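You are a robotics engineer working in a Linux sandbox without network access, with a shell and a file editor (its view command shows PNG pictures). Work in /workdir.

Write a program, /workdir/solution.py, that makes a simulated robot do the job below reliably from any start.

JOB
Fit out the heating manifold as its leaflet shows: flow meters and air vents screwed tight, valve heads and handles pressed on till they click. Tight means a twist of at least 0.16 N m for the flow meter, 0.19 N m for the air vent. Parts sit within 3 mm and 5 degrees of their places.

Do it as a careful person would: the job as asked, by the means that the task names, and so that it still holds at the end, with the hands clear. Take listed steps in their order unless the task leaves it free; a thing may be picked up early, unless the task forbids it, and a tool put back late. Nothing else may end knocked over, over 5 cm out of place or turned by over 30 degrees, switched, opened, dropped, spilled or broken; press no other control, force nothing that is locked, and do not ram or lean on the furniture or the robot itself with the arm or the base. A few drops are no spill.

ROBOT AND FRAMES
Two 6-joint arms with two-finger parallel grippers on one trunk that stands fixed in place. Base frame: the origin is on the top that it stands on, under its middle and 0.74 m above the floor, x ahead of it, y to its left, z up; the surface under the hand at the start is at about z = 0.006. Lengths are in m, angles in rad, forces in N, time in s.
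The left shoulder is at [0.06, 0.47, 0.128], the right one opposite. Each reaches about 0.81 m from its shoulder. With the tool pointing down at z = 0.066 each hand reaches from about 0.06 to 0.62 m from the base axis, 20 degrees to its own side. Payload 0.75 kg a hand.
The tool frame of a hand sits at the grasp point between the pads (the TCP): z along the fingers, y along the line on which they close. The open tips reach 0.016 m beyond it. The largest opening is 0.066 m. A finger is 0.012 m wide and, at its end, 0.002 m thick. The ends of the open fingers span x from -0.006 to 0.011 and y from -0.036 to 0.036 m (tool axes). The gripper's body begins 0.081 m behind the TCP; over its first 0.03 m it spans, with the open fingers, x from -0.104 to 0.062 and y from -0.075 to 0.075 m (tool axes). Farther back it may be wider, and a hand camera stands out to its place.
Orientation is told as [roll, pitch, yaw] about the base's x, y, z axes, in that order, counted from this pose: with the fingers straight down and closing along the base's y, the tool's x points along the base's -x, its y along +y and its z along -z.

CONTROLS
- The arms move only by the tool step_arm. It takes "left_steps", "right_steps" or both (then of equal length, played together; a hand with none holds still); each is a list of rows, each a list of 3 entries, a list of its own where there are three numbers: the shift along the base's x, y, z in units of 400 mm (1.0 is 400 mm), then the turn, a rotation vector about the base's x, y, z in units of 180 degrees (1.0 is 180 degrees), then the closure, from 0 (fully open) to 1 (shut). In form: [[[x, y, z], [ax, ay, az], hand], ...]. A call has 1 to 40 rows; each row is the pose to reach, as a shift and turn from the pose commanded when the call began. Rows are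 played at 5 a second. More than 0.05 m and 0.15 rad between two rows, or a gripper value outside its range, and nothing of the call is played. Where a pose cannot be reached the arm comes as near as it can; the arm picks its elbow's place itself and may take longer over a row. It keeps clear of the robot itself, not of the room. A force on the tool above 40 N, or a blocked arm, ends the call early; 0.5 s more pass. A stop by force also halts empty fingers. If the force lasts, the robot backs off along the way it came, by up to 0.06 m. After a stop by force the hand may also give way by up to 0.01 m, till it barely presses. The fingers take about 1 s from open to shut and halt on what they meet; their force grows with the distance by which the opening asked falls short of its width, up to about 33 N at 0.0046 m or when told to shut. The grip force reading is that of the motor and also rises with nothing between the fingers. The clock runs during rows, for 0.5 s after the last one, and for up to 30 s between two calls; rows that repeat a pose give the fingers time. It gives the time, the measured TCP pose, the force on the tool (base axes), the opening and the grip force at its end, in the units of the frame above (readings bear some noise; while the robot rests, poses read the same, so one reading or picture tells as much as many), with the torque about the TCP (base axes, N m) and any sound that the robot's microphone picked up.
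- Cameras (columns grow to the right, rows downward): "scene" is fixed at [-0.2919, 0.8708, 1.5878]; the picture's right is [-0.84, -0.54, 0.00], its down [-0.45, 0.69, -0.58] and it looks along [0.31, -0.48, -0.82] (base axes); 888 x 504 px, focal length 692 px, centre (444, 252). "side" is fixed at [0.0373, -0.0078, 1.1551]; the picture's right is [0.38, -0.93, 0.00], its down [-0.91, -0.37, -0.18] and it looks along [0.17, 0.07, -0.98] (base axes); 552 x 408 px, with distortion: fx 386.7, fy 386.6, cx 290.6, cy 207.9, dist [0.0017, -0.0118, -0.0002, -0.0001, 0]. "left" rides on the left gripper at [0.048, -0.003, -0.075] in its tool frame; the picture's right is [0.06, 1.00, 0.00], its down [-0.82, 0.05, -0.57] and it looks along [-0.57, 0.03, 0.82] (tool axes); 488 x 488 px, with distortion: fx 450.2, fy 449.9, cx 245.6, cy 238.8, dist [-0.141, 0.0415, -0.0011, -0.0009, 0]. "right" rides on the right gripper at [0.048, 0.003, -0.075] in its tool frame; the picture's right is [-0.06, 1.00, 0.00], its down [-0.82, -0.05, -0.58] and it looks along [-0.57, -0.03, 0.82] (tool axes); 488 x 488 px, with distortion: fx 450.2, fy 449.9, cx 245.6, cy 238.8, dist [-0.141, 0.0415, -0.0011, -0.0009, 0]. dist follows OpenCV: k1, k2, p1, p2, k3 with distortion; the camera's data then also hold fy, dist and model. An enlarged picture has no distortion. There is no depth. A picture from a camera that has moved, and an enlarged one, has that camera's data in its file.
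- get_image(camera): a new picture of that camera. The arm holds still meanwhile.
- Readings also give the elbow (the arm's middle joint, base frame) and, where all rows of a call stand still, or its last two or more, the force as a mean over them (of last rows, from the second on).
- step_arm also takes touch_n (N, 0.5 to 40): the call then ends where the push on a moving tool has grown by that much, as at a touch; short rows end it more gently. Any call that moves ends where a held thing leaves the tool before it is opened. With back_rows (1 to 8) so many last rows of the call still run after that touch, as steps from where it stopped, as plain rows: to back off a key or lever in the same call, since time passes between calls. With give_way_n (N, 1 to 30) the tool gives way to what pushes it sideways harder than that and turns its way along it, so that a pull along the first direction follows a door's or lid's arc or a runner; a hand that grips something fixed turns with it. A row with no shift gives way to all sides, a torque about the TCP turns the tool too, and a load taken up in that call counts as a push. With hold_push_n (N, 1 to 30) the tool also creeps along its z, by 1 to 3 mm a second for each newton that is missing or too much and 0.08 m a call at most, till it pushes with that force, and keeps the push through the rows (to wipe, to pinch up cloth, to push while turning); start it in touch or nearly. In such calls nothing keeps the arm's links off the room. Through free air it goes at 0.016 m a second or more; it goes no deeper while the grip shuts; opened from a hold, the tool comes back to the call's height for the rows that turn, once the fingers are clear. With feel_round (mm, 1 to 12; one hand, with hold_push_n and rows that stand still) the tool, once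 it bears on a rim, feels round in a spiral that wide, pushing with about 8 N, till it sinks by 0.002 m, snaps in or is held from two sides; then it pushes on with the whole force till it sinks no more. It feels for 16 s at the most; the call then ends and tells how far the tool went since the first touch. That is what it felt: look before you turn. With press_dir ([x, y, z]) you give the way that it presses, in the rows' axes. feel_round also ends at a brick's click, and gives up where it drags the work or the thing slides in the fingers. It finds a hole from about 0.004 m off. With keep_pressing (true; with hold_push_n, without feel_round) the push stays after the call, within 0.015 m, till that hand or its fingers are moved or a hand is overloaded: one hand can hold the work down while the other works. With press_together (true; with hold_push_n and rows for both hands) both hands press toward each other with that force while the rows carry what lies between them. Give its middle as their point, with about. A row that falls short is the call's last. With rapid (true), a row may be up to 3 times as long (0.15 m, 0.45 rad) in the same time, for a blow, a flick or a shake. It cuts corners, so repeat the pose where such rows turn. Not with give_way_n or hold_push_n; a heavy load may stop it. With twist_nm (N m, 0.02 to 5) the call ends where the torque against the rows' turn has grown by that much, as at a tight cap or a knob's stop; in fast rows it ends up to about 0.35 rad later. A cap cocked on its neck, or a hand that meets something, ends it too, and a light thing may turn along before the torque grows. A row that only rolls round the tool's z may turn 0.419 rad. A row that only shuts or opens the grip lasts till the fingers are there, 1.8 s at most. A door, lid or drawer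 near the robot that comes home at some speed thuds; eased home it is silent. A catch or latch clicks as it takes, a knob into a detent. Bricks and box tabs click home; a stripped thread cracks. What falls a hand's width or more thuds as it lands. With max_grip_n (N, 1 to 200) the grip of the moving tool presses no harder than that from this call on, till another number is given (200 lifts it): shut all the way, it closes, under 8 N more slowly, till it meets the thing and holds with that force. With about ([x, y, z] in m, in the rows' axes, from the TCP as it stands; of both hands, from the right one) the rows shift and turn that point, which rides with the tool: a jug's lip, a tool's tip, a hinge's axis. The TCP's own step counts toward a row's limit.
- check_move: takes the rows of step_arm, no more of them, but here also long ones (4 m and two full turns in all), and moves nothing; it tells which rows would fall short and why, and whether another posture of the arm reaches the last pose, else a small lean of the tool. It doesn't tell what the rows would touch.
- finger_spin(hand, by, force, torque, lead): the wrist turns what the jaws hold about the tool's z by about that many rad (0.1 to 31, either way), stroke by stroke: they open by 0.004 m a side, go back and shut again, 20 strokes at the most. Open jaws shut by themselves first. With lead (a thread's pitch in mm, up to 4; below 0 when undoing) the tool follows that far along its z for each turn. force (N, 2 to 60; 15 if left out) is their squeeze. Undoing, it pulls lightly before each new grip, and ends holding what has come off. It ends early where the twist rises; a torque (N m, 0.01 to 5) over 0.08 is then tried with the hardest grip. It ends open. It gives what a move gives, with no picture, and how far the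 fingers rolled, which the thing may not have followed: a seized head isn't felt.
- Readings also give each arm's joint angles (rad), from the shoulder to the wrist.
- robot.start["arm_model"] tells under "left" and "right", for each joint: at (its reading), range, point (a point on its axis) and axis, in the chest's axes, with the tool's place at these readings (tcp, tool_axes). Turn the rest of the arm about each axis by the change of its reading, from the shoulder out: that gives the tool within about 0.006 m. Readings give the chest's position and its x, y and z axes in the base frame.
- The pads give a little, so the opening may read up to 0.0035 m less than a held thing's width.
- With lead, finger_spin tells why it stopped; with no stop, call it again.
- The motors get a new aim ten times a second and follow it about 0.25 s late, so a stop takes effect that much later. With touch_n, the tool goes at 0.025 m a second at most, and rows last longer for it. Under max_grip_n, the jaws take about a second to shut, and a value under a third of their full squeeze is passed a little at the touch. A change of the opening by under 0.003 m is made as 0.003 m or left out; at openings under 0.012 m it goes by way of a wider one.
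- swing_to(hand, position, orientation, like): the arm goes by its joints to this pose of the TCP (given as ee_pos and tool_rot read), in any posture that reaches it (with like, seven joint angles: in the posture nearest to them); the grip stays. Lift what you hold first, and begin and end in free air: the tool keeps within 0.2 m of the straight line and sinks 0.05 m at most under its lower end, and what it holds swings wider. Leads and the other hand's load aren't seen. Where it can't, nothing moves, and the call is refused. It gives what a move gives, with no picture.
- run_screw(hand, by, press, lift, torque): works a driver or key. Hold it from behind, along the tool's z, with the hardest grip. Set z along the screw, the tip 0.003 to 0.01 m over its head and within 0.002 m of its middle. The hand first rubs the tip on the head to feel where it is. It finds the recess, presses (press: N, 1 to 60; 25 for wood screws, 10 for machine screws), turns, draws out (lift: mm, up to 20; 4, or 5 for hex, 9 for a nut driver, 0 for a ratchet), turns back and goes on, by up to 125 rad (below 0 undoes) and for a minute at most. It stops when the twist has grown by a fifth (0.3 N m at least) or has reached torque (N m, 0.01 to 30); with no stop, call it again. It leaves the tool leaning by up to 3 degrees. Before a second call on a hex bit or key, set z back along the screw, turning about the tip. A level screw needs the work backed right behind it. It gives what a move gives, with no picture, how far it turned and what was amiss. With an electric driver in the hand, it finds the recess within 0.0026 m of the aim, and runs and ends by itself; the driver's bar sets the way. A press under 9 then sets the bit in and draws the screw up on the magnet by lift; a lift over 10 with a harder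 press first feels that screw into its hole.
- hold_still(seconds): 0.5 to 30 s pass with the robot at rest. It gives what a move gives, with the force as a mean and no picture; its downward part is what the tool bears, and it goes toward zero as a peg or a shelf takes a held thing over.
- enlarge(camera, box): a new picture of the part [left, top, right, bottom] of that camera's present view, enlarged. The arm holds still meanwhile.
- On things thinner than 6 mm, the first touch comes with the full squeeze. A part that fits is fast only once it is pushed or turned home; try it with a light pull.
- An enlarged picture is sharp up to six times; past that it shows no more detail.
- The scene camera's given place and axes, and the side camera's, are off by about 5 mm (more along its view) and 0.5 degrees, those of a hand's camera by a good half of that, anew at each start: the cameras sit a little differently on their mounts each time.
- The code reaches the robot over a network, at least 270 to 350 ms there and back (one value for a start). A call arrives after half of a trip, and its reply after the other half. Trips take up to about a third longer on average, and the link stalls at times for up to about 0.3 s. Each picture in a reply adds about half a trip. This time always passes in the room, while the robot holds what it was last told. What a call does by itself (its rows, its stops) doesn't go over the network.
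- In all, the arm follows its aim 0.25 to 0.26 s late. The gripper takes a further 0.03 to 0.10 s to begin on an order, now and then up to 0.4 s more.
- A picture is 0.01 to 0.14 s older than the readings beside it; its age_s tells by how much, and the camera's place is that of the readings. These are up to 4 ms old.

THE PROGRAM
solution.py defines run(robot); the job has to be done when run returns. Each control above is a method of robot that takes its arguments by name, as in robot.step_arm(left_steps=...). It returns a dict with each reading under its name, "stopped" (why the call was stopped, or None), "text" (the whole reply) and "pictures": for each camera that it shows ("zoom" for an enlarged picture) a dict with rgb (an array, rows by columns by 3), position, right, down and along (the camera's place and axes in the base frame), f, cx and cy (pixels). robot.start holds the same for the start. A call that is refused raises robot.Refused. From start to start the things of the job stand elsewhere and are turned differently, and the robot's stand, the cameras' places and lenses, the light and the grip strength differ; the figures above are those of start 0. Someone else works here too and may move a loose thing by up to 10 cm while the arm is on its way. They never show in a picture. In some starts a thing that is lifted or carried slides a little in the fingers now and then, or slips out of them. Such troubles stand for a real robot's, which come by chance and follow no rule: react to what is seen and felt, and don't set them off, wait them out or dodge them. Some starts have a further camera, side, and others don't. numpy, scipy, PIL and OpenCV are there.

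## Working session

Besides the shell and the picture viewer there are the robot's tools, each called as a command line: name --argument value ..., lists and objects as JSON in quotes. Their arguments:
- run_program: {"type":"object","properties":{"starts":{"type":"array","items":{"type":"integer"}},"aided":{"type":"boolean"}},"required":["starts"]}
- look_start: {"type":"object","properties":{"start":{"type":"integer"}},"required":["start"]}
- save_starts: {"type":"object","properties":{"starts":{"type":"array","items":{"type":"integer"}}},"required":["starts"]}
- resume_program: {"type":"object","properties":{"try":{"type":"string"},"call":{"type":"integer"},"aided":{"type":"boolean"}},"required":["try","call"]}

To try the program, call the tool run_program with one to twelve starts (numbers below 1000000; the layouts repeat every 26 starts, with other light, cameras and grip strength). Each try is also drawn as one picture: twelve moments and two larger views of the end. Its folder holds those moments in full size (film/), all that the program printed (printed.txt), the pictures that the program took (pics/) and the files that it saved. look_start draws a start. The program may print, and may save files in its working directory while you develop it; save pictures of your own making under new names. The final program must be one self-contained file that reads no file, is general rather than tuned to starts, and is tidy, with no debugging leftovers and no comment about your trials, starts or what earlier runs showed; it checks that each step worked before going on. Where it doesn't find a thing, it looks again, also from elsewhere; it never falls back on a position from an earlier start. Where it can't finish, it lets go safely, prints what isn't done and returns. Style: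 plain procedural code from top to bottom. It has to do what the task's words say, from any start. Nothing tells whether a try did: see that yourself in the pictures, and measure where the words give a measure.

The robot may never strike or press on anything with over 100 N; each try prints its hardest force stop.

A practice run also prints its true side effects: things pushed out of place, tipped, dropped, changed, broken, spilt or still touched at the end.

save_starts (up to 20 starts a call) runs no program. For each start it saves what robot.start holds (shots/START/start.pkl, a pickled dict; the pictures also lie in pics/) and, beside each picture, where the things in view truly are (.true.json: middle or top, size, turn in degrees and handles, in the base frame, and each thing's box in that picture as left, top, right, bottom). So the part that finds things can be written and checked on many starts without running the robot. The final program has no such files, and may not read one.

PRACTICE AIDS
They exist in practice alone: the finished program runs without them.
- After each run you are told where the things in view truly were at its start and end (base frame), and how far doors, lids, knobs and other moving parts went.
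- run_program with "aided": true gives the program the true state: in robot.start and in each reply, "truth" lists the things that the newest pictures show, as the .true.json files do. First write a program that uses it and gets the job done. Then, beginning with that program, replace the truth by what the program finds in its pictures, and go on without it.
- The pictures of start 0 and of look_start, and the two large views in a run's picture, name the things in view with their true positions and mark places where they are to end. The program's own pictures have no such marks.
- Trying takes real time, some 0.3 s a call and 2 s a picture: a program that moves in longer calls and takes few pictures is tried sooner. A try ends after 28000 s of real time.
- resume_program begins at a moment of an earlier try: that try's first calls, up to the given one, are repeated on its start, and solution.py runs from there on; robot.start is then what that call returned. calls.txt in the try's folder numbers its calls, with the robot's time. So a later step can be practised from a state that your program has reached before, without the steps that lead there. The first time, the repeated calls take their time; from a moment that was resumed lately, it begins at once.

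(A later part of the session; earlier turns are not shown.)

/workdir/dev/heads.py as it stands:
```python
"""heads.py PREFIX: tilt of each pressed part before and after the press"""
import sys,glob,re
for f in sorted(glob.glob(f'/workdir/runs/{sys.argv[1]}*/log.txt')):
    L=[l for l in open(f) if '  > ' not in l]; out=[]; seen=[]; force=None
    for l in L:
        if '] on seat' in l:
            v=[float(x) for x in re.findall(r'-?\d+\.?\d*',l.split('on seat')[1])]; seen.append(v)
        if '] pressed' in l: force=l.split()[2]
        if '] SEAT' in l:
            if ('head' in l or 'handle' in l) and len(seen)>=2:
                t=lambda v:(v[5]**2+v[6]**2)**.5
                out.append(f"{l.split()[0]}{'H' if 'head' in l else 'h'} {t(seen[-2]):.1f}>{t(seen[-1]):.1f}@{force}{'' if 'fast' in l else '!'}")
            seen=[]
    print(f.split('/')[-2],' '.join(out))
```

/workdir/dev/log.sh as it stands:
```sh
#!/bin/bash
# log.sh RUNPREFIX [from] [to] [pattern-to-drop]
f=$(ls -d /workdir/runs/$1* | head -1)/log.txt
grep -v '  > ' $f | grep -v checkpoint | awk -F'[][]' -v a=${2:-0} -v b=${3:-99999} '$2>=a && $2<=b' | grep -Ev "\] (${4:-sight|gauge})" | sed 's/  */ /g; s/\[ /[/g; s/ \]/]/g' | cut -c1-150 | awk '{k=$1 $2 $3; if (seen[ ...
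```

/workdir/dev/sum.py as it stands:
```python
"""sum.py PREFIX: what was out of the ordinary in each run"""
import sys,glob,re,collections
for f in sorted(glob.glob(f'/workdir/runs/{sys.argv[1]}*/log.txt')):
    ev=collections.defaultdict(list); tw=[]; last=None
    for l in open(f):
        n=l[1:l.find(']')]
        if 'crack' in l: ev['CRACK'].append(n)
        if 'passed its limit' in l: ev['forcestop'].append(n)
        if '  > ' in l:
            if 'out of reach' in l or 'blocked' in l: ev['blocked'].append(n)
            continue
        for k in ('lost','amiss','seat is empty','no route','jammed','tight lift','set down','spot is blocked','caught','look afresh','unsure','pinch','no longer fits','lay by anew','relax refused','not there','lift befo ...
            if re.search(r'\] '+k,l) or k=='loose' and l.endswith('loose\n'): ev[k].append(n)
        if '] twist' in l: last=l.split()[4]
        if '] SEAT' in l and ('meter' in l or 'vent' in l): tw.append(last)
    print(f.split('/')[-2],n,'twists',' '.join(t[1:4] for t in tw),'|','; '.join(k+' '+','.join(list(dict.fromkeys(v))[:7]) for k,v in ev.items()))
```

run_program --starts '[3004,59,57,3001,4001,4002,4003,4004,4005,4007,4008,4010]' --aided true

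```text
start 3004: the program ran to its end; ended at 5507 s after 2602 calls; force stops 0; side effects: none; picture: runs/048_start3004/film.png
truly, at the start (base frame, m): flow meter middle [0.218, -0.233, 0.013], turned 68.0 degrees; flow meter middle [0.246, -0.129, 0.013], turned -117.0 degrees; flow meter middle [0.462, -0.144, 0.013], turned -166.0 degrees; flow meter middle [0.088, -0.211, 0.013], turned -123.0 degrees; air vent middle [0.343, -0.188, 0.016], turned -83.0 degrees; air vent middle [0.434, -0.219, 0.017], turned 92.0 degrees; valve head middle [0.235, 0.158, 0.02], turned 171.0 degrees; valve head middle [0.161, 0.294, 0.02], turned -39.0 degrees; valve head middle [0.233, 0.415, 0.02], turned 9.0 degrees; valve head middle [0.247, 0.043, 0.02], turned 98.0 degrees; valve handle middle [0.159, 0.15, 0.008], turned 127.0 degrees; valve handle middle [0.332, 0.366, 0.008], turned 71.0 degrees; manifold leaflet middle [0.621, -0.008, 0.133], turned -90.0 degrees; consumer unit cover middle [0.355, -0.53, 0.013], turned -90.0 degrees
truly, at the end (base frame, m): flow meter middle [0.39, -0.03, 0.123], turned -96.0 degrees; flow meter middle [0.39, 0.02, 0.123], turned 177.0 degrees; flow meter middle [0.39, -0.08, 0.123], turned -22.0 degrees; flow meter middle [-0.04, -0.193, 0.013], turned 170.0 degrees; air vent middle [0.164, -0.215, 0.017], turned -90.0 degrees; air vent middle [0.134, -0.111, 0.017], turned -109.0 degrees; valve head middle [0.235, 0.158, 0.02], turned 171.0 degrees; valve head middle [0.161, 0.294, 0.02], turned -39.0 degrees; valve head middle [0.233, 0.415, 0.02], turned 9.0 degrees; valve head middle [0.321, 0.288, 0.02], turned 115.0 degrees; valve handle middle [0.159, 0.15, 0.008], turned 127.0 degrees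; valve handle middle [0.332, 0.366, 0.008], turned 71.0 degrees; cable grommet middle [0.21, -0.58, 0.023], turned -90.0 degrees; consumer unit cover middle [0.355, -0.53, 0.013], turned -90.0 degrees; cable grommet middle [0.21, -0.64, 0.023], turned -90.0 degrees
The air vent slipped out of the fingers; looking for it.
The air vent slipped out of the fingers; looking for it.
The flow meter slipped out of the fingers; looking for it.
One flow meter is tight at 0.26 N m.
One flow meter is tight at 0.30 N m.
One flow meter is tight at 0.29 N m.
Not done: one flow meter is not fitted.
Not done: one air vent is not fitted.
Not done: one air vent is not fitted.
Not done: one valve head is not fitted.
Not done: one valve head is not fitted.
Not done: one valve head is not fitted.
Not done: one valve head is not fitted.
Not done: one red handle is not fitted.
Not done: one blue handle is not fitted.

start 59: the program ran to its end; ended at 2457 s after 1328 calls; force stops 0; side effects: none; picture: runs/048_start59/film.png
truly, at the start (base frame, m): flow meter middle [0.482, -0.279, 0.013], turned -100.0 degrees; flow meter middle [0.172, -0.257, 0.013], turned -3.0 degrees; flow meter middle [0.181, -0.161, 0.013], turned -171.0 degrees; flow meter middle [0.271, -0.344, 0.013], turned -177.0 degrees; air vent middle [0.448, -0.355, 0.017], turned 84.0 degrees; air vent middle [0.352, -0.063, 0.029], turned -3.0 degrees; valve head middle [0.244, 0.24, 0.02], turned -42.0 degrees; valve head middle [0.136, 0.33, 0.02], turned 20.0 degrees; valve head middle [0.491, 0.274, 0.02], turned 127.0 degrees; valve head middle [0.185, 0.124, 0.02], turned 99.0 degrees; valve handle middle [0.289, 0.376, 0.008], turned 17.0 degrees; valve handle middle [0.358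, 0.231, 0.008], turned -98.0 degrees; manifold leaflet middle [0.616, 0.014, 0.133], turned -89.0 degrees; cover screw middle [0.215, -0.495, 0.016], turned -90.0 degrees; consumer unit cover middle [0.355, -0.53, 0.013], turned -90.0 degrees
truly, at the end (base frame, m): flow meter middle [0.39, -0.08, 0.123], turned -52.0 degrees; flow meter middle [0.39, -0.03, 0.123], turned -98.0 degrees; flow meter middle [0.39, 0.02, 0.123], turned 9.0 degrees; flow meter middle [0.39, 0.07, 0.123], turned 50.0 degrees; air vent middle [0.3, -0.14, 0.098], turned -31.0 degrees; air vent middle [0.39, -0.14, 0.132], turned -32.0 degrees; valve head middle [0.3, 0.02, 0.107], turned 99.0 degrees; valve head middle [0.3, -0.08, 0.107], turned -77.0 degrees; valve head middle [0.3, -0.03, 0.107], turned 80.0 degrees; valve head middle [0.3, 0.07, 0.107], turned 55.0 degrees; valve handle middle [0.39, 0.13, 0.126], turned 90.0 degrees; valve handle middle [0.3, 0.13, 0.092], turned 90.0 degrees; consumer unit cover middle [0.355, -0.53, 0.013], turned -90.0 degrees; cover screw middle [0.215, -0.495, 0.016], turned -90.0 degrees; cable grommet middle [0.21, -0.64, 0.023], turned -90.0 degrees; cable grommet middle [0.21, -0.7, 0.023], turned -90.0 degrees
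One flow meter is tight at 0.33 N m.
One flow meter is tight at 0.26 N m.
One flow meter is tight at 0.42 N m.
One flow meter is tight at 0.44 N m.
One air vent is tight at 0.33 N m.
One air vent is tight at 0.38 N m.
One valve head clicked home.
One valve head clicked home.
One valve head clicked home.
One valve head clicked home.
One red handle clicked home.
One blue handle clicked home.

start 57: the program ran to its end; ended at 2758 s after 1453 calls; force stops 0; side effects: none; picture: runs/048_start57/film.png
truly, at the start (base frame, m): flow meter middle [0.252, -0.163, 0.013], turned -167.0 degrees; flow meter middle [0.246, -0.05, 0.015], turned 157.0 degrees; flow meter middle [0.463, -0.019, 0.013], turned -106.0 degrees; flow meter middle [0.164, -0.203, 0.013], turned -58.0 degrees; air vent middle [0.342, -0.073, 0.029], turned -104.0 degrees; air vent middle [0.175, -0.043, 0.016], turned 68.0 degrees; valve head middle [0.381, 0.389, 0.02], turned -22.0 degrees; valve head middle [0.409, 0.258, 0.02], turned -90.0 degrees; valve head middle [0.344, 0.3, 0.02], turned -5.0 degrees; valve head middle [0.16, 0.095, 0.02], turned 1.0 degrees; valve handle middle [0.085, 0.257, 0.008], turned 17.0 degrees; valve handle middle [0.259, 0.273, 0.008], turned -162.0 degrees; manifold leaflet middle [0.607, -0.009, 0.133], turned -87.0 degrees
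truly, at the end (base frame, m): flow meter middle [0.39, -0.08, 0.123], turned -54.0 degrees; flow meter middle [0.39, -0.03, 0.123], turned 68.0 degrees; flow meter middle [0.39, 0.02, 0.123], turned 6.0 degrees; flow meter middle [0.39, 0.07, 0.123], turned -171.0 degrees; air vent middle [0.39, -0.14, 0.132], turned -25.0 degrees; air vent middle [0.3, -0.14, 0.098], turned -56.0 degrees; valve head middle [0.3, -0.03, 0.107], turned 81.0 degrees; valve head middle [0.3, 0.072, 0.108], turned 74.0 degrees; valve head middle [0.3, 0.02, 0.107], turned 133.0 degrees; valve head middle [0.3, -0.08, 0.107], turned -79.0 degrees; valve handle middle [0.39, 0.13, 0.126], turned 90.0 degrees; valve handle middle [0.3, 0.13, 0.092], turned 90.0 degrees; cable grommet middle [0.21, -0.58, 0.023], turned -90.0 degrees; consumer unit cover middle [0.355, -0.53, 0.013], turned -90.0 degrees; cable grommet middle [0.21, -0.64, 0.023], turned -90.0 degrees; cable grommet middle [0.21, -0.7, 0.023], turned -90.0 degrees
One flow meter is tight at 0.36 N m.
One flow meter is tight at 0.27 N m.
One flow meter is tight at 0.28 N m.
One flow meter is tight at 0.29 N m.
One air vent is tight at 0.33 N m.
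One air vent is tight at 0.34 N m.
One valve head clicked home.
One valve head clicked home.
One valve head clicked home.
One valve head clicked home.
One red handle clicked home.
One blue handle clicked home.

start 3001: the program ran to its end; ended at 2365 s after 1249 calls; force stops 0; side effects: none; picture: runs/048_start3001/film.png
truly, at the start (base frame, m): flow meter middle [0.237, -0.032, 0.013], turned 164.0 degrees; flow meter middle [0.433, -0.17, 0.015], turned -6.0 degrees; flow meter middle [0.477, -0.085, 0.013], turned -56.0 degrees; flow meter middle [0.335, -0.369, 0.013], turned -168.0 degrees; air vent middle [0.338, -0.024, 0.029], turned -105.0 degrees; air vent middle [0.452, -0.304, 0.017], turned 127.0 degrees; valve head middle [0.333, 0.289, 0.02], turned -62.0 degrees; valve head middle [0.442, 0.077, 0.02], turned 85.0 degrees; valve head middle [0.392, 0.401, 0.02], turned 159.0 degrees; valve head middle [0.43, 0.212, 0.02], turned -27.0 degrees; valve handle middle [0.137, 0.252, 0.008], turned 36.0 degrees; valve handle middle [0.204, 0.123, 0.008], turned 141.0 degrees; manifold leaflet middle [0.621, 0.019, 0.133], turned -90.0 degrees; cover screw middle [0.215, -0.455, 0.016], turned -90.0 degrees
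truly, at the end (base frame, m): flow meter middle [0.39, 0.02, 0.123], turned 151.0 degrees; flow meter middle [0.39, 0.07, 0.123], turned 156.0 degrees; flow meter middle [0.39, -0.03, 0.123], turned -94.0 degrees; flow meter middle [0.39, -0.08, 0.123], turned -145.0 degrees; air vent middle [0.39, -0.14, 0.132], turned -29.0 degrees; air vent middle [0.3, -0.14, 0.098], turned -10.0 degrees; valve head middle [0.3, -0.03, 0.107], turned 96.0 degrees; valve head middle [0.3, 0.02, 0.107], turned 59.0 degrees; valve head middle [0.3, 0.07, 0.107], turned 57.0 degrees; valve head middle [0.3, -0.08, 0.107], turned 69.0 degrees; valve handle middle [0.39, 0.13, 0.126], turned 90.0 degrees; valve handle middle [0.3, 0.13, 0.092], turned 90.0 degrees; consumer unit cover middle [0.355, -0.53, 0.013], turned -90.0 degrees; cable grommet middle [0.21, -0.58, 0.023], turned -90.0 degrees; cover screw middle [0.215, -0.495, 0.016], turned -90.0 degrees; cable grommet middle [0.21, -0.64, 0.023], turned -90.0 degrees
One flow meter is tight at 0.29 N m.
One flow meter is tight at 0.30 N m.
One flow meter is tight at 0.28 N m.
One flow meter is tight at 0.30 N m.
One air vent is tight at 0.66 N m.
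One air vent is tight at 0.34 N m.
The valve head slipped out of the fingers; looking for it.
One valve head clicked home.
One valve head clicked home.
One valve head clicked home.
One valve head clicked home.
One red handle clicked home.
One blue handle clicked home.

start 4001: the program ran to its end; ended at 2416 s after 1340 calls; force stops 0; side effects: none; picture: runs/048_start4001/film.png
truly, at the start (base frame, m): flow meter middle [0.413, -0.089, 0.015], turned -113.0 degrees; flow meter middle [0.088, -0.138, 0.013], turned 29.0 degrees; flow meter middle [0.23, 0.164, 0.013], turned 99.0 degrees; flow meter middle [0.213, -0.123, 0.013], turned 49.0 degrees; air vent middle [0.459, -0.032, 0.017], turned -7.0 degrees; air vent middle [0.472, 0.055, 0.017], turned -164.0 degrees; valve head middle [0.288, 0.435, 0.02], turned 43.0 degrees; valve head middle [0.186, 0.065, 0.02], turned 69.0 degrees; valve head middle [0.363, 0.36, 0.02], turned 8.0 degrees; valve head middle [0.47, 0.382, 0.02], turned -116.0 degrees; valve handle middle [0.078, 0.26, 0.008], turned 41.0 degrees; valve handle middle [0.202, 0.224, 0.008], turned 6.0 degrees; cable grommet middle [0.21, -0.48, 0.023], turned -90.0 degrees; consumer unit cover middle [0.355, -0.43, 0.013], turned -90.0 degrees; cable grommet middle [0.21, -0.54, 0.023], turned -90.0 degrees; cable grommet middle [0.21, -0.6, 0.023], turned -90.0 degrees
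truly, at the end (base frame, m): flow meter middle [0.39, 0.07, 0.123], turned -36.0 degrees; flow meter middle [0.39, 0.12, 0.123], turned -109.0 degrees; flow meter middle [0.39, 0.17, 0.123], turned 46.0 degrees; flow meter middle [0.39, 0.02, 0.123], turned -41.0 degrees; air vent middle [0.3, -0.04, 0.098], turned -74.0 degrees; air vent middle [0.39, -0.04, 0.132], turned 173.0 degrees; valve head middle [0.3, 0.12, 0.107], turned -101.0 degrees; valve head middle [0.3, 0.07, 0.107], turned -67.0 degrees; valve head middle [0.3, 0.02, 0.107], turned -100.0 degrees; valve head middle [0.3, 0.17, 0.107], turned -100.0 degrees; valve handle middle [0.39, 0.23, 0.126], turned 90.0 degrees; valve handle middle [0.3, 0.23, 0.092], turned -90.0 degrees; cable grommet middle [0.21, -0.54, 0.023], turned -90.0 degrees; cable grommet middle [0.21, -0.6, 0.023], turned -90.0 degrees; cable grommet middle [0.21, -0.48, 0.023], turned -90.0 degrees; consumer unit cover middle [0.355, -0.43, 0.013], turned -90.0 degrees
One flow meter is tight at 0.31 N m.
One flow meter is tight at 0.30 N m.
One flow meter is tight at 0.26 N m.
One flow meter is tight at 0.27 N m.
One air vent is tight at 0.34 N m.
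One air vent is tight at 0.37 N m.
One valve head clicked home.
One valve head clicked home.
One valve head clicked home.
One valve head clicked home.
One red handle clicked home.
One blue handle clicked home.

start 4002: the program ran to its end; ended at 2402 s after 1268 calls; force stops 0; side effects: none; picture: runs/048_start4002/film.png
truly, at the start (base frame, m): flow meter middle [0.469, -0.189, 0.013], turned 173.0 degrees; flow meter middle [0.209, -0.016, 0.013], turned 36.0 degrees; flow meter middle [0.208, -0.297, 0.013], turned -114.0 degrees; flow meter middle [0.351, -0.355, 0.013], turned 153.0 degrees; air vent middle [0.192, -0.216, 0.017], turned -74.0 degrees; air vent middle [0.462, 0.011, 0.016], turned 62.0 degrees; valve head middle [0.084, 0.274, 0.02], turned -115.0 degrees; valve head middle [0.353, 0.238, 0.02], turned 163.0 degrees; valve head middle [0.498, 0.289, 0.02], turned 95.0 degrees; valve head middle [0.254, 0.263, 0.02], turned 157.0 degrees; valve handle middle [0.094, 0.162, 0.008], turned 121.0 degrees; valve handle middle [0.439, 0.365, 0.008], turned -17.0 degrees; manifold leaflet middle [0.62, -0.005, 0.133], turned -91.0 degrees
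truly, at the end (base frame, m): flow meter middle [0.39, 0.02, 0.123], turned -49.0 degrees; flow meter middle [0.39, 0.07, 0.123], turned -61.0 degrees; flow meter middle [0.39, -0.08, 0.123], turned -1.0 degrees; flow meter middle [0.39, -0.03, 0.123], turned -71.0 degrees; air vent middle [0.39, -0.14, 0.132], turned -33.0 degrees; air vent middle [0.3, -0.14, 0.098], turned 148.0 degrees; valve head middle [0.3, -0.081, 0.107], turned -113.0 degrees; valve head middle [0.3, -0.03, 0.107], turned 80.0 degrees; valve head middle [0.3, 0.07, 0.107], turned 61.0 degrees; valve head middle [0.3, 0.02, 0.107], turned 108.0 degrees; valve handle middle [0.39, 0.13, 0.126], turned 91.0 degrees; valve handle middle [0.3, 0.13, 0.092], turned 90.0 degrees; consumer unit cover middle [0.355, -0.53, 0.013], turned -90.0 degrees; cable grommet middle [0.21, -0.58, 0.023], turned -90.0 degrees; cable grommet middle [0.21, -0.64, 0.023], turned -90.0 degrees; cable grommet middle [0.21, -0.7, 0.023], turned -90.0 degrees
One flow meter is tight at 0.33 N m.
One flow meter is tight at 0.35 N m.
One flow meter is tight at 0.33 N m.
One flow meter is tight at 0.28 N m.
One air vent is tight at 0.31 N m.
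One air vent is tight at 0.33 N m.
One valve head clicked home.
One valve head clicked home.
One valve head clicked home.
One valve head clicked home.
One red handle clicked home.
The blue handle slipped out of the fingers; looking for it.
One blue handle clicked home.

start 4003: the program ran to its end; ended at 2519 s after 1291 calls; force stops 0; side effects: none; picture: runs/048_start4003/film.png
truly, at the start (base frame, m): flow meter middle [0.312, -0.188, 0.013], turned 168.0 degrees; flow meter middle [0.5, -0.311, 0.013], turned -102.0 degrees; flow meter middle [0.153, -0.33, 0.013], turned 70.0 degrees; flow meter middle [0.157, 0.013, 0.013], turned -115.0 degrees; air vent middle [0.08, -0.29, 0.017], turned -175.0 degrees; air vent middle [0.166, -0.221, 0.016], turned 144.0 degrees; valve head middle [0.308, 0.424, 0.02], turned 22.0 degrees; valve head middle [0.229, 0.081, 0.02], turned -99.0 degrees; valve head middle [0.463, 0.081, 0.02], turned 91.0 degrees; valve head middle [0.283, 0.319, 0.02], turned 122.0 degrees; valve handle middle [0.23, 0.214, 0.008], turned 72.0 degrees; valve handle middle [0.484, 0.227, 0.008], turned 10.0 degrees; consumer unit cover middle [0.355, -0.53, 0.013], turned -90.0 degrees; cable grommet middle [0.21, -0.58, 0.023], turned -90.0 degrees; cable grommet middle [0.21, -0.64, 0.023], turned -90.0 degrees; cable grommet middle [0.21, -0.7, 0.023], turned -90.0 degrees
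truly, at the end (base frame, m): flow meter middle [0.39, 0.07, 0.123], turned 80.0 degrees; flow meter middle [0.39, -0.08, 0.123], turned -36.0 degrees; flow meter middle [0.39, -0.03, 0.123], turned -112.0 degrees; flow meter middle [0.39, 0.02, 0.123], turned 55.0 degrees; air vent middle [0.3, -0.14, 0.098], turned -57.0 degrees; air vent middle [0.39, -0.14, 0.132], turned -35.0 degrees; valve head middle [0.3, -0.03, 0.107], turned 111.0 degrees; valve head middle [0.3, -0.08, 0.107], turned -78.0 degrees; valve head middle [0.3, 0.07, 0.107], turned 78.0 degrees; valve head middle [0.3, 0.02, 0.107], turned 99.0 degrees; valve handle middle [0.39, 0.13, 0.126], turned 90.0 degrees; valve handle middle [0.3, 0.13, 0.092], turned 90.0 degrees; cable grommet middle [0.21, -0.58, 0.023], turned -90.0 degrees; consumer unit cover middle [0.355, -0.53, 0.013], turned -90.0 degrees; cable grommet middle [0.21, -0.64, 0.023], turned -90.0 degrees; cable grommet middle [0.21, -0.7, 0.023], turned -90.0 degrees
One flow meter is tight at 0.30 N m.
One flow meter is tight at 0.31 N m.
One flow meter is tight at 0.29 N m.
One flow meter is tight at 0.38 N m.
One air vent is tight at 0.35 N m.
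One air vent is tight at 0.34 N m.
One valve head clicked home.
One valve head clicked home.
One valve head clicked home.
One valve head clicked home.
One red handle clicked home.
One blue handle clicked home.

start 4004: the program ran to its end; ended at 2566 s after 1331 calls; force stops 0; side effects: none; picture: runs/048_start4004/film.png
truly, at the start (base frame, m): flow meter middle [0.469, -0.252, 0.013], turned 133.0 degrees; flow meter middle [0.395, -0.192, 0.013], turned -109.0 degrees; flow meter middle [0.238, -0.144, 0.013], turned -133.0 degrees; flow meter middle [0.108, -0.102, 0.013], turned 80.0 degrees; air vent middle [0.285, -0.368, 0.017], turned -30.0 degrees; air vent middle [0.435, -0.311, 0.016], turned -176.0 degrees; valve head middle [0.471, 0.096, 0.02], turned -96.0 degrees; valve head middle [0.342, 0.226, 0.02], turned 71.0 degrees; valve head middle [0.219, 0.135, 0.02], turned 137.0 degrees; valve head middle [0.51, 0.347, 0.02], turned -115.0 degrees; valve handle middle [0.129, 0.156, 0.008], turned 93.0 degrees; valve handle middle [0.248, 0.021, 0.008], turned 103.0 degrees; manifold leaflet middle [0.614, 0.005, 0.133], turned -90.0 degrees; cover screw middle [0.215, -0.455, 0.016], turned -90.0 degrees
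truly, at the end (base frame, m): flow meter middle [0.39, 0.02, 0.123], turned -179.0 degrees; flow meter middle [0.39, -0.08, 0.123], turned -36.0 degrees; flow meter middle [0.39, 0.07, 0.123], turned 112.0 degrees; flow meter middle [0.39, -0.03, 0.123], turned 109.0 degrees; air vent middle [0.39, -0.14, 0.132], turned -61.0 degrees; air vent middle [0.3, -0.14, 0.098], turned -56.0 degrees; valve head middle [0.3, 0.07, 0.107], turned 49.0 degrees; valve head middle [0.3, -0.03, 0.107], turned 81.0 degrees; valve head middle [0.3, -0.08, 0.107], turned 13.0 degrees; valve head middle [0.3, 0.02, 0.107], turned 91.0 degrees; valve handle middle [0.39, 0.13, 0.126], turned -90.0 degrees; valve handle middle [0.3, 0.13, 0.092], turned -90.0 degrees; consumer unit cover middle [0.355, -0.53, 0.013], turned -90.0 degrees; cover screw middle [0.215, -0.455, 0.016], turned -90.0 degrees; corner glue block middle [0.44, 0.885, 0.153], turned -81.0 degrees
One flow meter is tight at 0.29 N m.
One flow meter is tight at 0.29 N m.
One flow meter is tight at 0.29 N m.
One flow meter is tight at 0.27 N m.
One air vent is tight at 0.41 N m.
One air vent is tight at 0.30 N m.
One valve head clicked home.
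One valve head clicked home.
One valve head clicked home.
One valve head clicked home.
One red handle clicked home.
One blue handle clicked home.

start 4005: the program ran to its end; ended at 2672 s after 1394 calls; force stops 0; side effects: none; picture: runs/048_start4005/film.png
truly, at the start (base frame, m): flow meter middle [0.177, -0.243, 0.013], turned -125.0 degrees; flow meter middle [0.212, 0.035, 0.013], turned 89.0 degrees; flow meter middle [0.096, 0.04, 0.013], turned -123.0 degrees; flow meter middle [0.314, -0.262, 0.013], turned -125.0 degrees; air vent middle [0.384, -0.09, 0.016], turned -72.0 degrees; air vent middle [0.479, 0.039, 0.017], turned 170.0 degrees; valve head middle [0.156, 0.14, 0.02], turned 83.0 degrees; valve head middle [0.47, 0.206, 0.02], turned -44.0 degrees; valve head middle [0.179, 0.361, 0.02], turned -1.0 degrees; valve head middle [0.338, 0.351, 0.02], turned 167.0 degrees; valve handle middle [0.076, 0.333, 0.008], turned 93.0 degrees; valve handle middle [0.341, 0.421, 0.008], turned 146.0 degrees; cover screw middle [0.215, -0.355, 0.016], turned -90.0 degrees; manifold leaflet middle [0.614, 0.105, 0.133], turned -90.0 degrees; cover screw middle [0.215, -0.395, 0.016], turned -90.0 degrees; consumer unit cover middle [0.355, -0.43, 0.013], turned -90.0 degrees
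truly, at the end (base frame, m): flow meter middle [0.39, 0.12, 0.123], turned 86.0 degrees; flow meter middle [0.39, 0.07, 0.123], turned 56.0 degrees; flow meter middle [0.39, 0.17, 0.123], turned -177.0 degrees; flow meter middle [0.39, 0.02, 0.123], turned -87.0 degrees; air vent middle [0.39, -0.04, 0.132], turned -9.0 degrees; air vent middle [0.3, -0.04, 0.098], turned 84.0 degrees; valve head middle [0.3, 0.12, 0.107], turned -70.0 degrees; valve head middle [0.3, 0.07, 0.107], turned 81.0 degrees; valve head middle [0.3, 0.02, 0.107], turned -104.0 degrees; valve head middle [0.3, 0.17, 0.107], turned 78.0 degrees; valve handle middle [0.39, 0.23, 0.126], turned -90.0 degrees; valve handle middle [0.3, 0.23, 0.092], turned -90.0 degrees; cable grommet middle [0.21, -0.54, 0.023], turned -90.0 degrees; cable grommet middle [0.21, -0.6, 0.023], turned -90.0 degrees; cable grommet middle [0.21, -0.48, 0.023], turned -90.0 degrees; consumer unit cover middle [0.355, -0.43, 0.013], turned -90.0 degrees
One flow meter is tight at 0.27 N m.
One flow meter is tight at 0.28 N m.
One flow meter is tight at 0.31 N m.
The flow meter slipped out of the fingers; looking for it.
One flow meter is tight at 0.28 N m.
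One air vent is tight at 0.32 N m.
One air vent is tight at 0.33 N m.
One valve head clicked home.
One valve head clicked home.
One valve head clicked home.
One valve head clicked home.
One red handle clicked home.
One blue handle clicked home.

start 4007: the program ran to its end; ended at 2226 s after 1266 calls; force stops 1, the hardest at 40 N; side effects: none; picture: runs/048_start4007/film.png
truly, at the start (base frame, m): flow meter middle [0.334, -0.086, 0.013], turned -172.0 degrees; flow meter middle [0.198, 0.092, 0.013], turned -133.0 degrees; flow meter middle [0.491, 0.204, 0.013], turned -103.0 degrees; flow meter middle [0.384, -0.279, 0.013], turned -173.0 degrees; air vent middle [0.168, -0.125, 0.017], turned -25.0 degrees; air vent middle [0.476, -0.058, 0.016], turned 49.0 degrees; valve head middle [0.345, 0.437, 0.02], turned 129.0 degrees; valve head middle [0.223, 0.268, 0.02], turned 107.0 degrees; valve head middle [0.205, 0.187, 0.02], turned -158.0 degrees; valve head middle [0.228, 0.367, 0.02], turned -79.0 degrees; valve handle middle [0.155, 0.314, 0.008], turned 112.0 degrees; valve handle middle [0.202, -0.045, 0.008], turned 161.0 degrees; manifold leaflet middle [0.622, 0.178, 0.133], turned -89.0 degrees
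truly, at the end (base frame, m): flow meter middle [0.39, 0.07, 0.123], turned -31.0 degrees; flow meter middle [0.39, 0.02, 0.123], turned -102.0 degrees; flow meter middle [0.39, 0.17, 0.123], turned 105.0 degrees; flow meter middle [0.39, 0.12, 0.123], turned -109.0 degrees; air vent middle [0.39, -0.04, 0.132], turned -126.0 degrees; air vent middle [0.3, -0.04, 0.098], turned -49.0 degrees; valve head middle [0.3, 0.17, 0.107], turned -114.0 degrees; valve head middle [0.3, 0.021, 0.107], turned -101.0 degrees; valve head middle [0.3, 0.07, 0.107], turned 80.0 degrees; valve head middle [0.3, 0.12, 0.107], turned 70.0 degrees; valve handle middle [0.39, 0.23, 0.126], turned -90.0 degrees; valve handle middle [0.3, 0.23, 0.092], turned -90.0 degrees; cable grommet middle [0.21, -0.54, 0.023], turned -90.0 degrees; cable grommet middle [0.21, -0.6, 0.023], turned -90.0 degrees; cable grommet middle [0.21, -0.48, 0.023], turned -90.0 degrees; consumer unit cover middle [0.355, -0.43, 0.013], turned -90.0 degrees
One flow meter is tight at 0.27 N m.
One flow meter is tight at 0.27 N m.
One flow meter is tight at 0.31 N m.
One flow meter is tight at 0.30 N m.
One air vent is tight at 0.33 N m.
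One air vent is tight at 0.49 N m.
One valve head clicked home.
One valve head clicked home.
One valve head clicked home.
One valve head clicked home.
One red handle clicked home.
One blue handle clicked home.

start 4008: the program ran to its end; ended at 2367 s after 1285 calls; force stops 0; side effects: none; picture: runs/048_start4008/film.png
truly, at the start (base frame, m): flow meter middle [0.096, -0.085, 0.013], turned -8.0 degrees; flow meter middle [0.297, -0.367, 0.013], turned -92.0 degrees; flow meter middle [0.522, -0.31, 0.013], turned -163.0 degrees; flow meter middle [0.172, -0.161, 0.013], turned 130.0 degrees; air vent middle [0.204, -0.375, 0.016], turned 176.0 degrees; air vent middle [0.445, -0.056, 0.02], turned 36.0 degrees; valve head middle [0.397, 0.272, 0.02], turned 116.0 degrees; valve head middle [0.39, 0.376, 0.02], turned 177.0 degrees; valve head middle [0.191, 0.27, 0.02], turned 45.0 degrees; valve head middle [0.176, 0.134, 0.02], turned 134.0 degrees; valve handle middle [0.062, 0.305, 0.008], turned 66.0 degrees; valve handle middle [0.204, 0.025, 0.008], turned -112.0 degrees; manifold leaflet middle [0.614, 0.011, 0.133], turned -88.0 degrees; cover screw middle [0.215, -0.455, 0.016], turned -90.0 degrees
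truly, at the end (base frame, m): flow meter middle [0.39, 0.07, 0.123], turned -133.0 degrees; flow meter middle [0.39, -0.03, 0.123], turned -43.0 degrees; flow meter middle [0.39, 0.02, 0.123], turned -51.0 degrees; flow meter middle [0.39, -0.08, 0.123], turned -44.0 degrees; air vent middle [0.3, -0.14, 0.098], turned -72.0 degrees; air vent middle [0.39, -0.14, 0.132], turned 1.0 degrees; valve head middle [0.3, 0.02, 0.107], turned 119.0 degrees; valve head middle [0.3, -0.08, 0.107], turned 89.0 degrees; valve head middle [0.3, 0.07, 0.107], turned 98.0 degrees; valve head middle [0.3, -0.03, 0.107], turned -99.0 degrees; valve handle middle [0.39, 0.13, 0.126], turned -90.0 degrees; valve handle middle [0.3, 0.13, 0.092], turned -90.0 degrees; consumer unit cover middle [0.355, -0.53, 0.013], turned -90.0 degrees; cable grommet middle [0.21, -0.64, 0.023], turned -90.0 degrees; cable grommet middle [0.21, -0.7, 0.023], turned -90.0 degrees; comb busbar middle [0.21, -0.821, 0.021], turned -90.0 degrees
One flow meter is tight at 0.30 N m.
One flow meter is tight at 0.29 N m.
One flow meter is tight at 0.29 N m.
One flow meter is tight at 0.33 N m.
One air vent is tight at 0.32 N m.
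One air vent is tight at 0.31 N m.
One valve head clicked home.
One valve head clicked home.
One valve head clicked home.
One valve head clicked home.
One red handle clicked home.
One blue handle clicked home.

start 4010: the program ran to its end; ended at 2521 s after 1339 calls; force stops 1, the hardest at 40 N; side effects: none; picture: runs/048_start4010/film.png
truly, at the start (base frame, m): flow meter middle [0.149, -0.072, 0.013], turned -104.0 degrees; flow meter middle [0.39, -0.258, 0.013], turned -39.0 degrees; flow meter middle [0.168, -0.184, 0.013], turned 7.0 degrees; flow meter middle [0.486, -0.194, 0.013], turned 91.0 degrees; air vent middle [0.483, -0.014, 0.016], turned -130.0 degrees; air vent middle [0.437, 0.012, 0.016], turned -9.0 degrees; valve head middle [0.236, 0.168, 0.02], turned 135.0 degrees; valve head middle [0.337, 0.522, 0.02], turned -97.0 degrees; valve head middle [0.142, 0.143, 0.02], turned 146.0 degrees; valve head middle [0.104, 0.288, 0.02], turned 2.0 degrees; valve handle middle [0.474, 0.164, 0.008], turned 16.0 degrees; valve handle middle [0.118, 0.027, 0.008], turned 112.0 degrees; manifold leaflet middle [0.614, 0.105, 0.133], turned -90.0 degrees; consumer unit cover middle [0.355, -0.43, 0.013], turned -90.0 degrees
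truly, at the end (base frame, m): flow meter middle [0.39, 0.17, 0.123], turned 108.0 degrees; flow meter middle [0.39, 0.12, 0.123], turned -88.0 degrees; flow meter middle [0.39, 0.07, 0.123], turned -108.0 degrees; flow meter middle [0.39, 0.02, 0.123], turned -63.0 degrees; air vent middle [0.3, -0.04, 0.098], turned -79.0 degrees; air vent middle [0.39, -0.04, 0.132], turned -126.0 degrees; valve head middle [0.3, 0.02, 0.107], turned -101.0 degrees; valve head middle [0.3, 0.12, 0.107], turned 102.0 degrees; valve head middle [0.3, 0.07, 0.107], turned -89.0 degrees; valve head middle [0.299, 0.17, 0.107], turned 82.0 degrees; valve handle middle [0.39, 0.23, 0.126], turned -90.0 degrees; valve handle middle [0.3, 0.23, 0.092], turned -90.0 degrees; cable grommet middle [0.21, -0.54, 0.023], turned -90.0 degrees; cable grommet middle [0.21, -0.6, 0.023], turned -90.0 degrees; cable grommet middle [0.21, -0.48, 0.023], turned -90.0 degrees; consumer unit cover middle [0.355, -0.43, 0.013], turned -90.0 degrees
The air vent slipped out of the fingers; looking for it.
One flow meter is tight at 0.30 N m.
One flow meter is tight at 0.30 N m.
One flow meter is tight at 0.27 N m.
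One flow meter is tight at 0.29 N m.
One air vent is tight at 0.35 N m.
One air vent is tight at 0.32 N m.
One valve head clicked home.
One valve head clicked home.
One valve head clicked home.
One valve head clicked home.
One red handle clicked home.
One blue handle clicked home.
```

```bash
cd /workdir; python3 dev/sum.py 048; python3 dev/heads.py 048; cat > tmp/p12.py <<'EOF'
import glob,re,sys,ast
for f in sorted(glob.glob(f'/workdir/runs/{sys.argv[1]}*/log.txt')):
    L=open(f).read().splitlines(); last={}; hist={}
    for l in L:
        if '] truth' in l:
            for n,c,t in re.findall(r"\('(\w+)', \[(.*?)\], (\d+)\)",l):
                c=[float(x) for x in c.split(',')]
                if n in('head','ndle') and min(abs(c[0]-0.3),abs(c[0]-0.39))<0.004 and c[2]<0.13:
                    k=(n,round(c[0]*1000/10),round(c[1]*1000/10)); 
                    h=hist.setdefault(k,[]); v=(int(t),round(c[2]*1000))
                    if not h or h[-1]!=v: h.append(v)
    print(f.split('/')[-2][4:],' | '.join(k[0]+' '+'>'.join(f'{t}@{z}' for t,z in h[-2:]) for k,h in hist.items()))
EOF
python3 tmp/p12.py 048
```

```text
048_start3001 1249 twists .29 .29 .28 .29 .65 .34 | pinch 80,105,1034; lost 771; lift before 812,873; unsure 1039
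048_start3004 2602 twists .26 .29 .29 | unsure 83,1305,1467,1626,1953,2112,2274; pinch 89,113,133,180,351,472; lost 129,150,220; look afresh 1139,1794,2601
048_start4001 1340 twists .31 .29 .25 .26 .33 .36 | pinch 92,426; unsure 121,226; lift before 832
048_start4002 1268 twists .33 .35 .32 .28 .31 .33 | pinch 427; lift before 770,838,1029; lost 1202
048_start4003 1291 twists .30 .30 .29 .37 .35 .34 | pinch 97; unsure 597; lift before 822,881,1029
048_start4004 1331 twists .29 .28 .28 .26 .41 .30 | pinch 97,122,677; lift before 708,879,943,1094
048_start4005 1394 twists .03 .27 .28 .31 .28 .31 .33 | unsure 83; pinch 86,111,1163; not there 215; loose 217; lost 489; lift before 1045,1325; tight lift 1174
048_start4007 1266 twists .27 .27 .31 .30 .32 .48 | unsure 64; pinch 67; forcestop 219; lift before 786,847,938
048_start4008 1285 twists .29 .28 .29 .32 .32 .31 | unsure 183; no longer fits 531; lift before 927,988
048_start4010 1339 twists .3 .3 .27 .29 .34 .32 | unsure 80,83; pinch 86,94,124,154; lost 150; forcestop 240; lift before 925,1014; blocked 1067
048_start57 1453 twists .36 .27 .27 .28 .33 .34 | unsure 70,620; pinch 74,157,1167; lift before 859,930,1130
048_start59 1328 twists .32 .26 .42 .44 .32 .38 | unsure 83,1210; pinch 87,420; tight lift 97; lift before 791,874,1057
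048_start3001 [836]H 0.7>1.1@23 [896]H 0.8>0.5@23 [958]H 2.8>1.0@23 [1021]H 2.3>1.2@23 [1122]h 1.3>1.6@23 [1236]h 0.9>1.1@23
048_start3004 
048_start4001 [857]H 3.4>0.8@23 [938]H 2.1>0.8@23 [1009]H 0.7>0.9@26 [1110]H 1.7>1.4@20 [1217]h 1.4>1.5@23 [1332]h 2.4>2.0@26
048_start4002 [796]H 1.9>1.1@23 [864]H 4.5>0.7@26 [964]H 1.9>0.6@23 [1061]H 1.4>2.4@23 [1148]h 0.8>1.3@17 [1258]h 1.6>0.8@23
048_start4003 [845]H 1.8>0.5@26 [909]H 2.2>0.3@20 [968]H 1.8>0.4@23 [1060]H 3.0>0.8@23 [1187]h 2.2>1.9@26 [1281]h 0.6>0.0@29
048_start4004 [904]H 2.8>0.1@23 [974]H 2.2>1.4@23 [1059]H 1.2>0.5@20 [1119]H 1.8>0.7@20 [1212]h 1.5>1.1@23 [1321]h 0.3>0.6@26
048_start4005 [901]H 0.3>1.1@23 [960]H 3.0>0.3@23 [1073]H 1.6>0.9@26 [1159]H 1.7>0.3@17 [1294]h 1.1>1.4@26 [1386]h 0.6>1.0@23
048_start4007 [813]H 2.9>0.4@20 [876]H 1.3>0.6@23 [963]H 1.4>0.8@20 [1057]H 0.9>1.4@23 [1145]h 0.8>2.0@23 [1258]h 1.2>1.1@26
048_start4008 [890]H 1.2>0.9@26 [951]H 0.7>1.1@17 [1012]H 3.1>0.6@26 [1072]H 2.3>0.8@23 [1157]h 2.8>2.4@26 [1272]h 1.1>1.0@20
048_start4010 [863]H 3.4>1.0@23 [950]H 2.5>0.9@20 [1039]H 3.4>1.9@23 [1132]H 2.4>0.9@26 [1243]h 1.3>1.9@23 [1331]h 1.0>0.5@23
048_start57 [893]H 3.4>0.1@26 [957]H 2.9>4.8@17 [1067]H 2.3>0.8@20 [1158]H 3.6>1.0@23 [1302]h 0.8>1.3@23 [1443]h 0.3>0.4@26
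048_start59 [814]H 0.2>0.4@23 [902]H 1.5>0.3@23 [995]H 0.9>0.9@23 [1080]H 2.0>1.7@23 [1174]h 1.4>1.7@26 [1315]h 2.1>3.1@23
start3001 head 1@112>1@107 | head 1@111>0@107 | head 3@111>0@107 | head 2@113>1@107 | ndle 0@127>0@126 | ndle 0@93>0@92
start3004 
start4001 head 3@111>0@107 | head 2@112>0@107 | head 0@112>0@107 | head 2@113>1@107 | ndle 0@127>0@126 | ndle 0@93>0@92
start4002 head 2@111>0@107 | head 4@113>0@107 | head 2@113>1@107 | head 2@111>2@107 | ndle 0@127>0@126 | ndle 0@93>0@92
start4003 head 2@111>0@107 | head 2@111>0@107 | head 2@112>0@107 | head 3@111>0@107 | ndle 0@127>0@126 | ndle 0@93>0@92
start4004 head 2@113>1@107 | head 5@118 | head 2@112>0@107 | head 3@111>0@107 | head 1@112>0@107 | ndle 0@127>0@126 | ndle 0@93>0@92
start4005 head 0@111>1@107 | head 3@112>0@107 | head 2@112>1@107 | head 2@110>0@107 | ndle 0@127>0@126 | ndle 0@93>0@92
start4007 head 3@111>1@107 | head 2@111>0@107 | head 2@111>0@107 | head 1@112>2@107 | ndle 0@127>0@126 | ndle 0@93>0@92
start4008 head 1@113>0@107 | head 1@111>0@107 | head 3@111>0@107 | head 2@112>0@107 | ndle 0@127>0@126 | ndle 0@93>0@92
start4010 head 3@111>0@107 | head 2@111>1@107 | head 3@112>1@107 | head 2@112>0@107 | ndle 0@127>0@126 | ndle 0@93>0@92
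start57 head 3@111>0@107 | head 3@111>4@108 | head 3@110>0@107 | head 8@118 | head 4@112>0@107 | ndle 0@127>0@126 | ndle 0@93>0@92
start59 head 1@112>0@107 | head 1@113>0@107 | head 1@112>0@107 | head 2@112>1@107 | ndle 0@127>0@126 | ndle 0@93>0@92
```

```bash
cd /workdir && dev/log.sh 048_start57 915 958 'later' | cut -c1-150 | sed 's/truth.*(.head., \[0.3[0-9]*, 0.07/truth head ../' | cut -c1-130; echo; dev/log.sh 048_start3004 86 260 'later|truth|in hand' | cut -c1-170
```

```text
[916] truth ('eter', [0.39, -0.08, 0.123], 0) ('eter', [0.39, -0.03, 0.123], 0) ('eter', [0.39, 0.02, 0.123], 0) ('eter', [0.39, 0
[916] in hand 0.52 501 d [0. -0. 0.] [0. 0. 0.] at [-42.2 76.2 134.3] [-0.6 -0.4]
[919] above [0.7 0.3 15.9]
[922] touch [0.3 -0.6 4.]
[924] truth ('eter', [0.39, -0.08, 0.123], 0) ('eter', [0.39, -0.03, 0.123], 0) ('eter', [0.39, 0.02, 0.123], 0) ('eter', [0.39, 0
[924] in hand 0.57 504 d [0. 0. -0.] [-0. -0.5 -0.] at [-44.7 74.5 115.6] [-0.1 -0.2]
[926] felt [-0.1 -1.7 -1.3]
[928] truth ('eter', [0.39, -0.08, 0.123], 0) ('eter', [0.39, -0.03, 0.123], 0) ('eter', [0.39, 0.02, 0.123], 0) ('eter', [0.39, 0
[928] in hand 0.6 512 d [0.2 0. -0.4] [-0.3 -2.9 -0.4] at [-45.1 73.5 110.6] [-1. -2.]
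[928] rests [-0.1 -1.5 -0.9] [-1. -2.]
[930] lift before narrowing
[936] truth ('eter', [0.39, -0.08, 0.123], 0) ('eter', [0.39, -0.03, 0.123], 0) ('eter', [0.39, 0.02, 0.123], 0) ('eter', [0.39, 0
[936] on seat 0.69 410 [-1. -1.4 2.7] [2.9 -0.5 0.]
[942] top [-2.1 4.1 3.5]
[943] pressed 7 [-0. -2.9 -0.3] [0. 0.] [-1.7, 3.7, 4.4] []
[944] pressed 11 [-0. -2.9 -0.4] [0. 2.] [1.3, -2.0, 11.4] []
[945] pressed 11 [-0.3 -2.2 -0.3] [0.1 4.] [2.6, -4.5, 12.7] []
[946] pressed 11 [-0.9 -1.4 -0.4] [0.3 5.5] [2.9, -5.8, 12.9] []
[947] pressed 11 [-1.1 -0.9 -0.5] [0.9 6.5] [2.7, -7.6, 13.2] []
[948] pressed 14 [-1. -0.8 -0.7] [1.7 7.2] [0.2, -3.4, 16.0] []
[949] pressed 14 [-1.1 -0.5 -0.8] [2.4 7.7] [1.9, -6.1, 14.9] []
[950] pressed 14 [-1. -0.4 -0.8] [3.2 8.] [2.0, -5.0, 14.8] []
[951] pressed 14 [-0.5 0. -1.] [3.9 8.3] [0.8, -4.7, 14.1] []
[952] pressed 17 [0.7 2.4 -3.3] [4.2 8.3] [1.1, -1.6, 15.0] ['snap']
[957] truth ('eter', [0.39, -0.08, 0.123], 0) ('eter', [0.39, -0.03, 0.123], 0) ('eter', [0.39, 0.02, 0.123], 0) ('eter', [0.39, 0
[957] on seat 0.65 414 [-0.4 1.1 -0.3] [-4.6 -1.2 0.1]
[957] after press False
[957] SEAT valve head fast
[957] choose valve head [36. 395. 19.] [-0.93 0.37 -0.] left 0.04 [1.44 1. 0.002 0.002] pick 1.97 seat -9 total 2.82 35

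[89] found valve head [-182. 299. 20.] [-0.77 0.63 0.] 2.08 0.63 10
[89] pinch valve head [-98. 48. 20.] left 3.97 [-97. 49. 25.] [0. 1. 0. 0.12 0. -0.99] 0.057 0.064
[92] close 0.71 262 1.02 24.1 [0. 0. 0.] [0. 0. -0.2]
[97] at grasp [-0.7 -0.3 -1.]
[103] lay by [-20. 280. 20.] [0.87 0.5 0.] 6.12
[111] laid [4. -0.5 0.3]
[113] pinch air vent [-1. -183. 17.] right 2.75 [-1. -188. 43.] [1. -0. 0. 0. 0.12 -0.99] 0.043 0.056
[118] close 0.62 335 2.2 18.5 [-0.1 0.6 -0.4] [-0. 0.1 0.5]
[123] at grasp [-0.7 0.4 -0.8]
[127] early touch 25.3
[129] lost []
[133] found air vent [-8. -181. 17.] [-1. -0. 0.02] 1.68 0.72 17
[133] pinch air vent [89. -213. 17.] right 3.25 [90. -216. 25.] [-0.64 0.77 0. 0.23 0.19 -0.96] 0.052 0.06
[137] close 0.59 259 2.07 16.8 [0.5 1. -1.7] [-0.5 -0. 0.1]
[143] at grasp [1.1 0.1 0.9]
[150] lost ['thud']
[154] found air vent [-224. -138. 16.] [0.92 -0.39 0.06] 1.94 0.64 18
[154] choose flow meter [-99. -125. 13.] [-0.44 -0.9 -0.] right 0.0266 [1.178 0. 0. 0.012] pick 0.65 seat 1.69 total 1.38 2
[158] close 0.6 273 1.74 12.4 [1. -0.3 -0.8] [0.1 -0.1 -1.1]
[163] at grasp [1.7 -0.5 -0.4]
[170] lay by [-180. -80. 13.] [0.5 -0.87 0.] 5.92
[178] laid [-1. 1.9 -2.3]
[180] pinch air vent [-8. -181. 17.] right 2.8 [-9. -186. 43.] [1. -0. 0. 0. 0.12 -0.99] 0.043 0.056
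[184] close 0.67 332 1.83 19.0 [0.6 0. -0.8] [-0. -0.1 -0.2]
[189] at grasp [1. -0. -0.7]
[195] lay by [-180. -200. 16.] [1. -0. 0.] 6.08
[202] laid [0. 0.5 -5.7]
[204] choose flow meter [-181. -78. 13.] [0.51 -0.86 0.] right 0.0266 [1.178 1. 0.003 0.008] pick 1.86 seat 1.77 total 3.63 28
[208] close 0.75 240 2.01 9.7 [-0.3 -0.7 0.2] [-0.8 -0.5 -0.2]
[213] at grasp [-1.5 -0.4 -0.3]
[220] lost []
[224] found air vent [-211. -105. 16.] [0.94 -0.34 0.04] 1.93 0.63 19
[236] found flow meter [-275. -197. 13.] [0.29 -0.96 -0.] 1.69 0.71 47
[236] choose flow meter [116. -139. 13.] [-0.97 -0.24 0.] right 0.0266 [1.702 0. 0.002 0.006] pick 1.91 seat -9 total 2.33 5
[240] close 0.64 289 1.87 12.0 [-0.2 0.1 -1.] [-0.1 0.3 -0.3]
[245] at grasp [0.2 0.8 -0.]
[251] lay by [120. -220. 13.] [0.5 -0.87 0.] 5.46
[259] laid [0.5 0.1 1.9]
```

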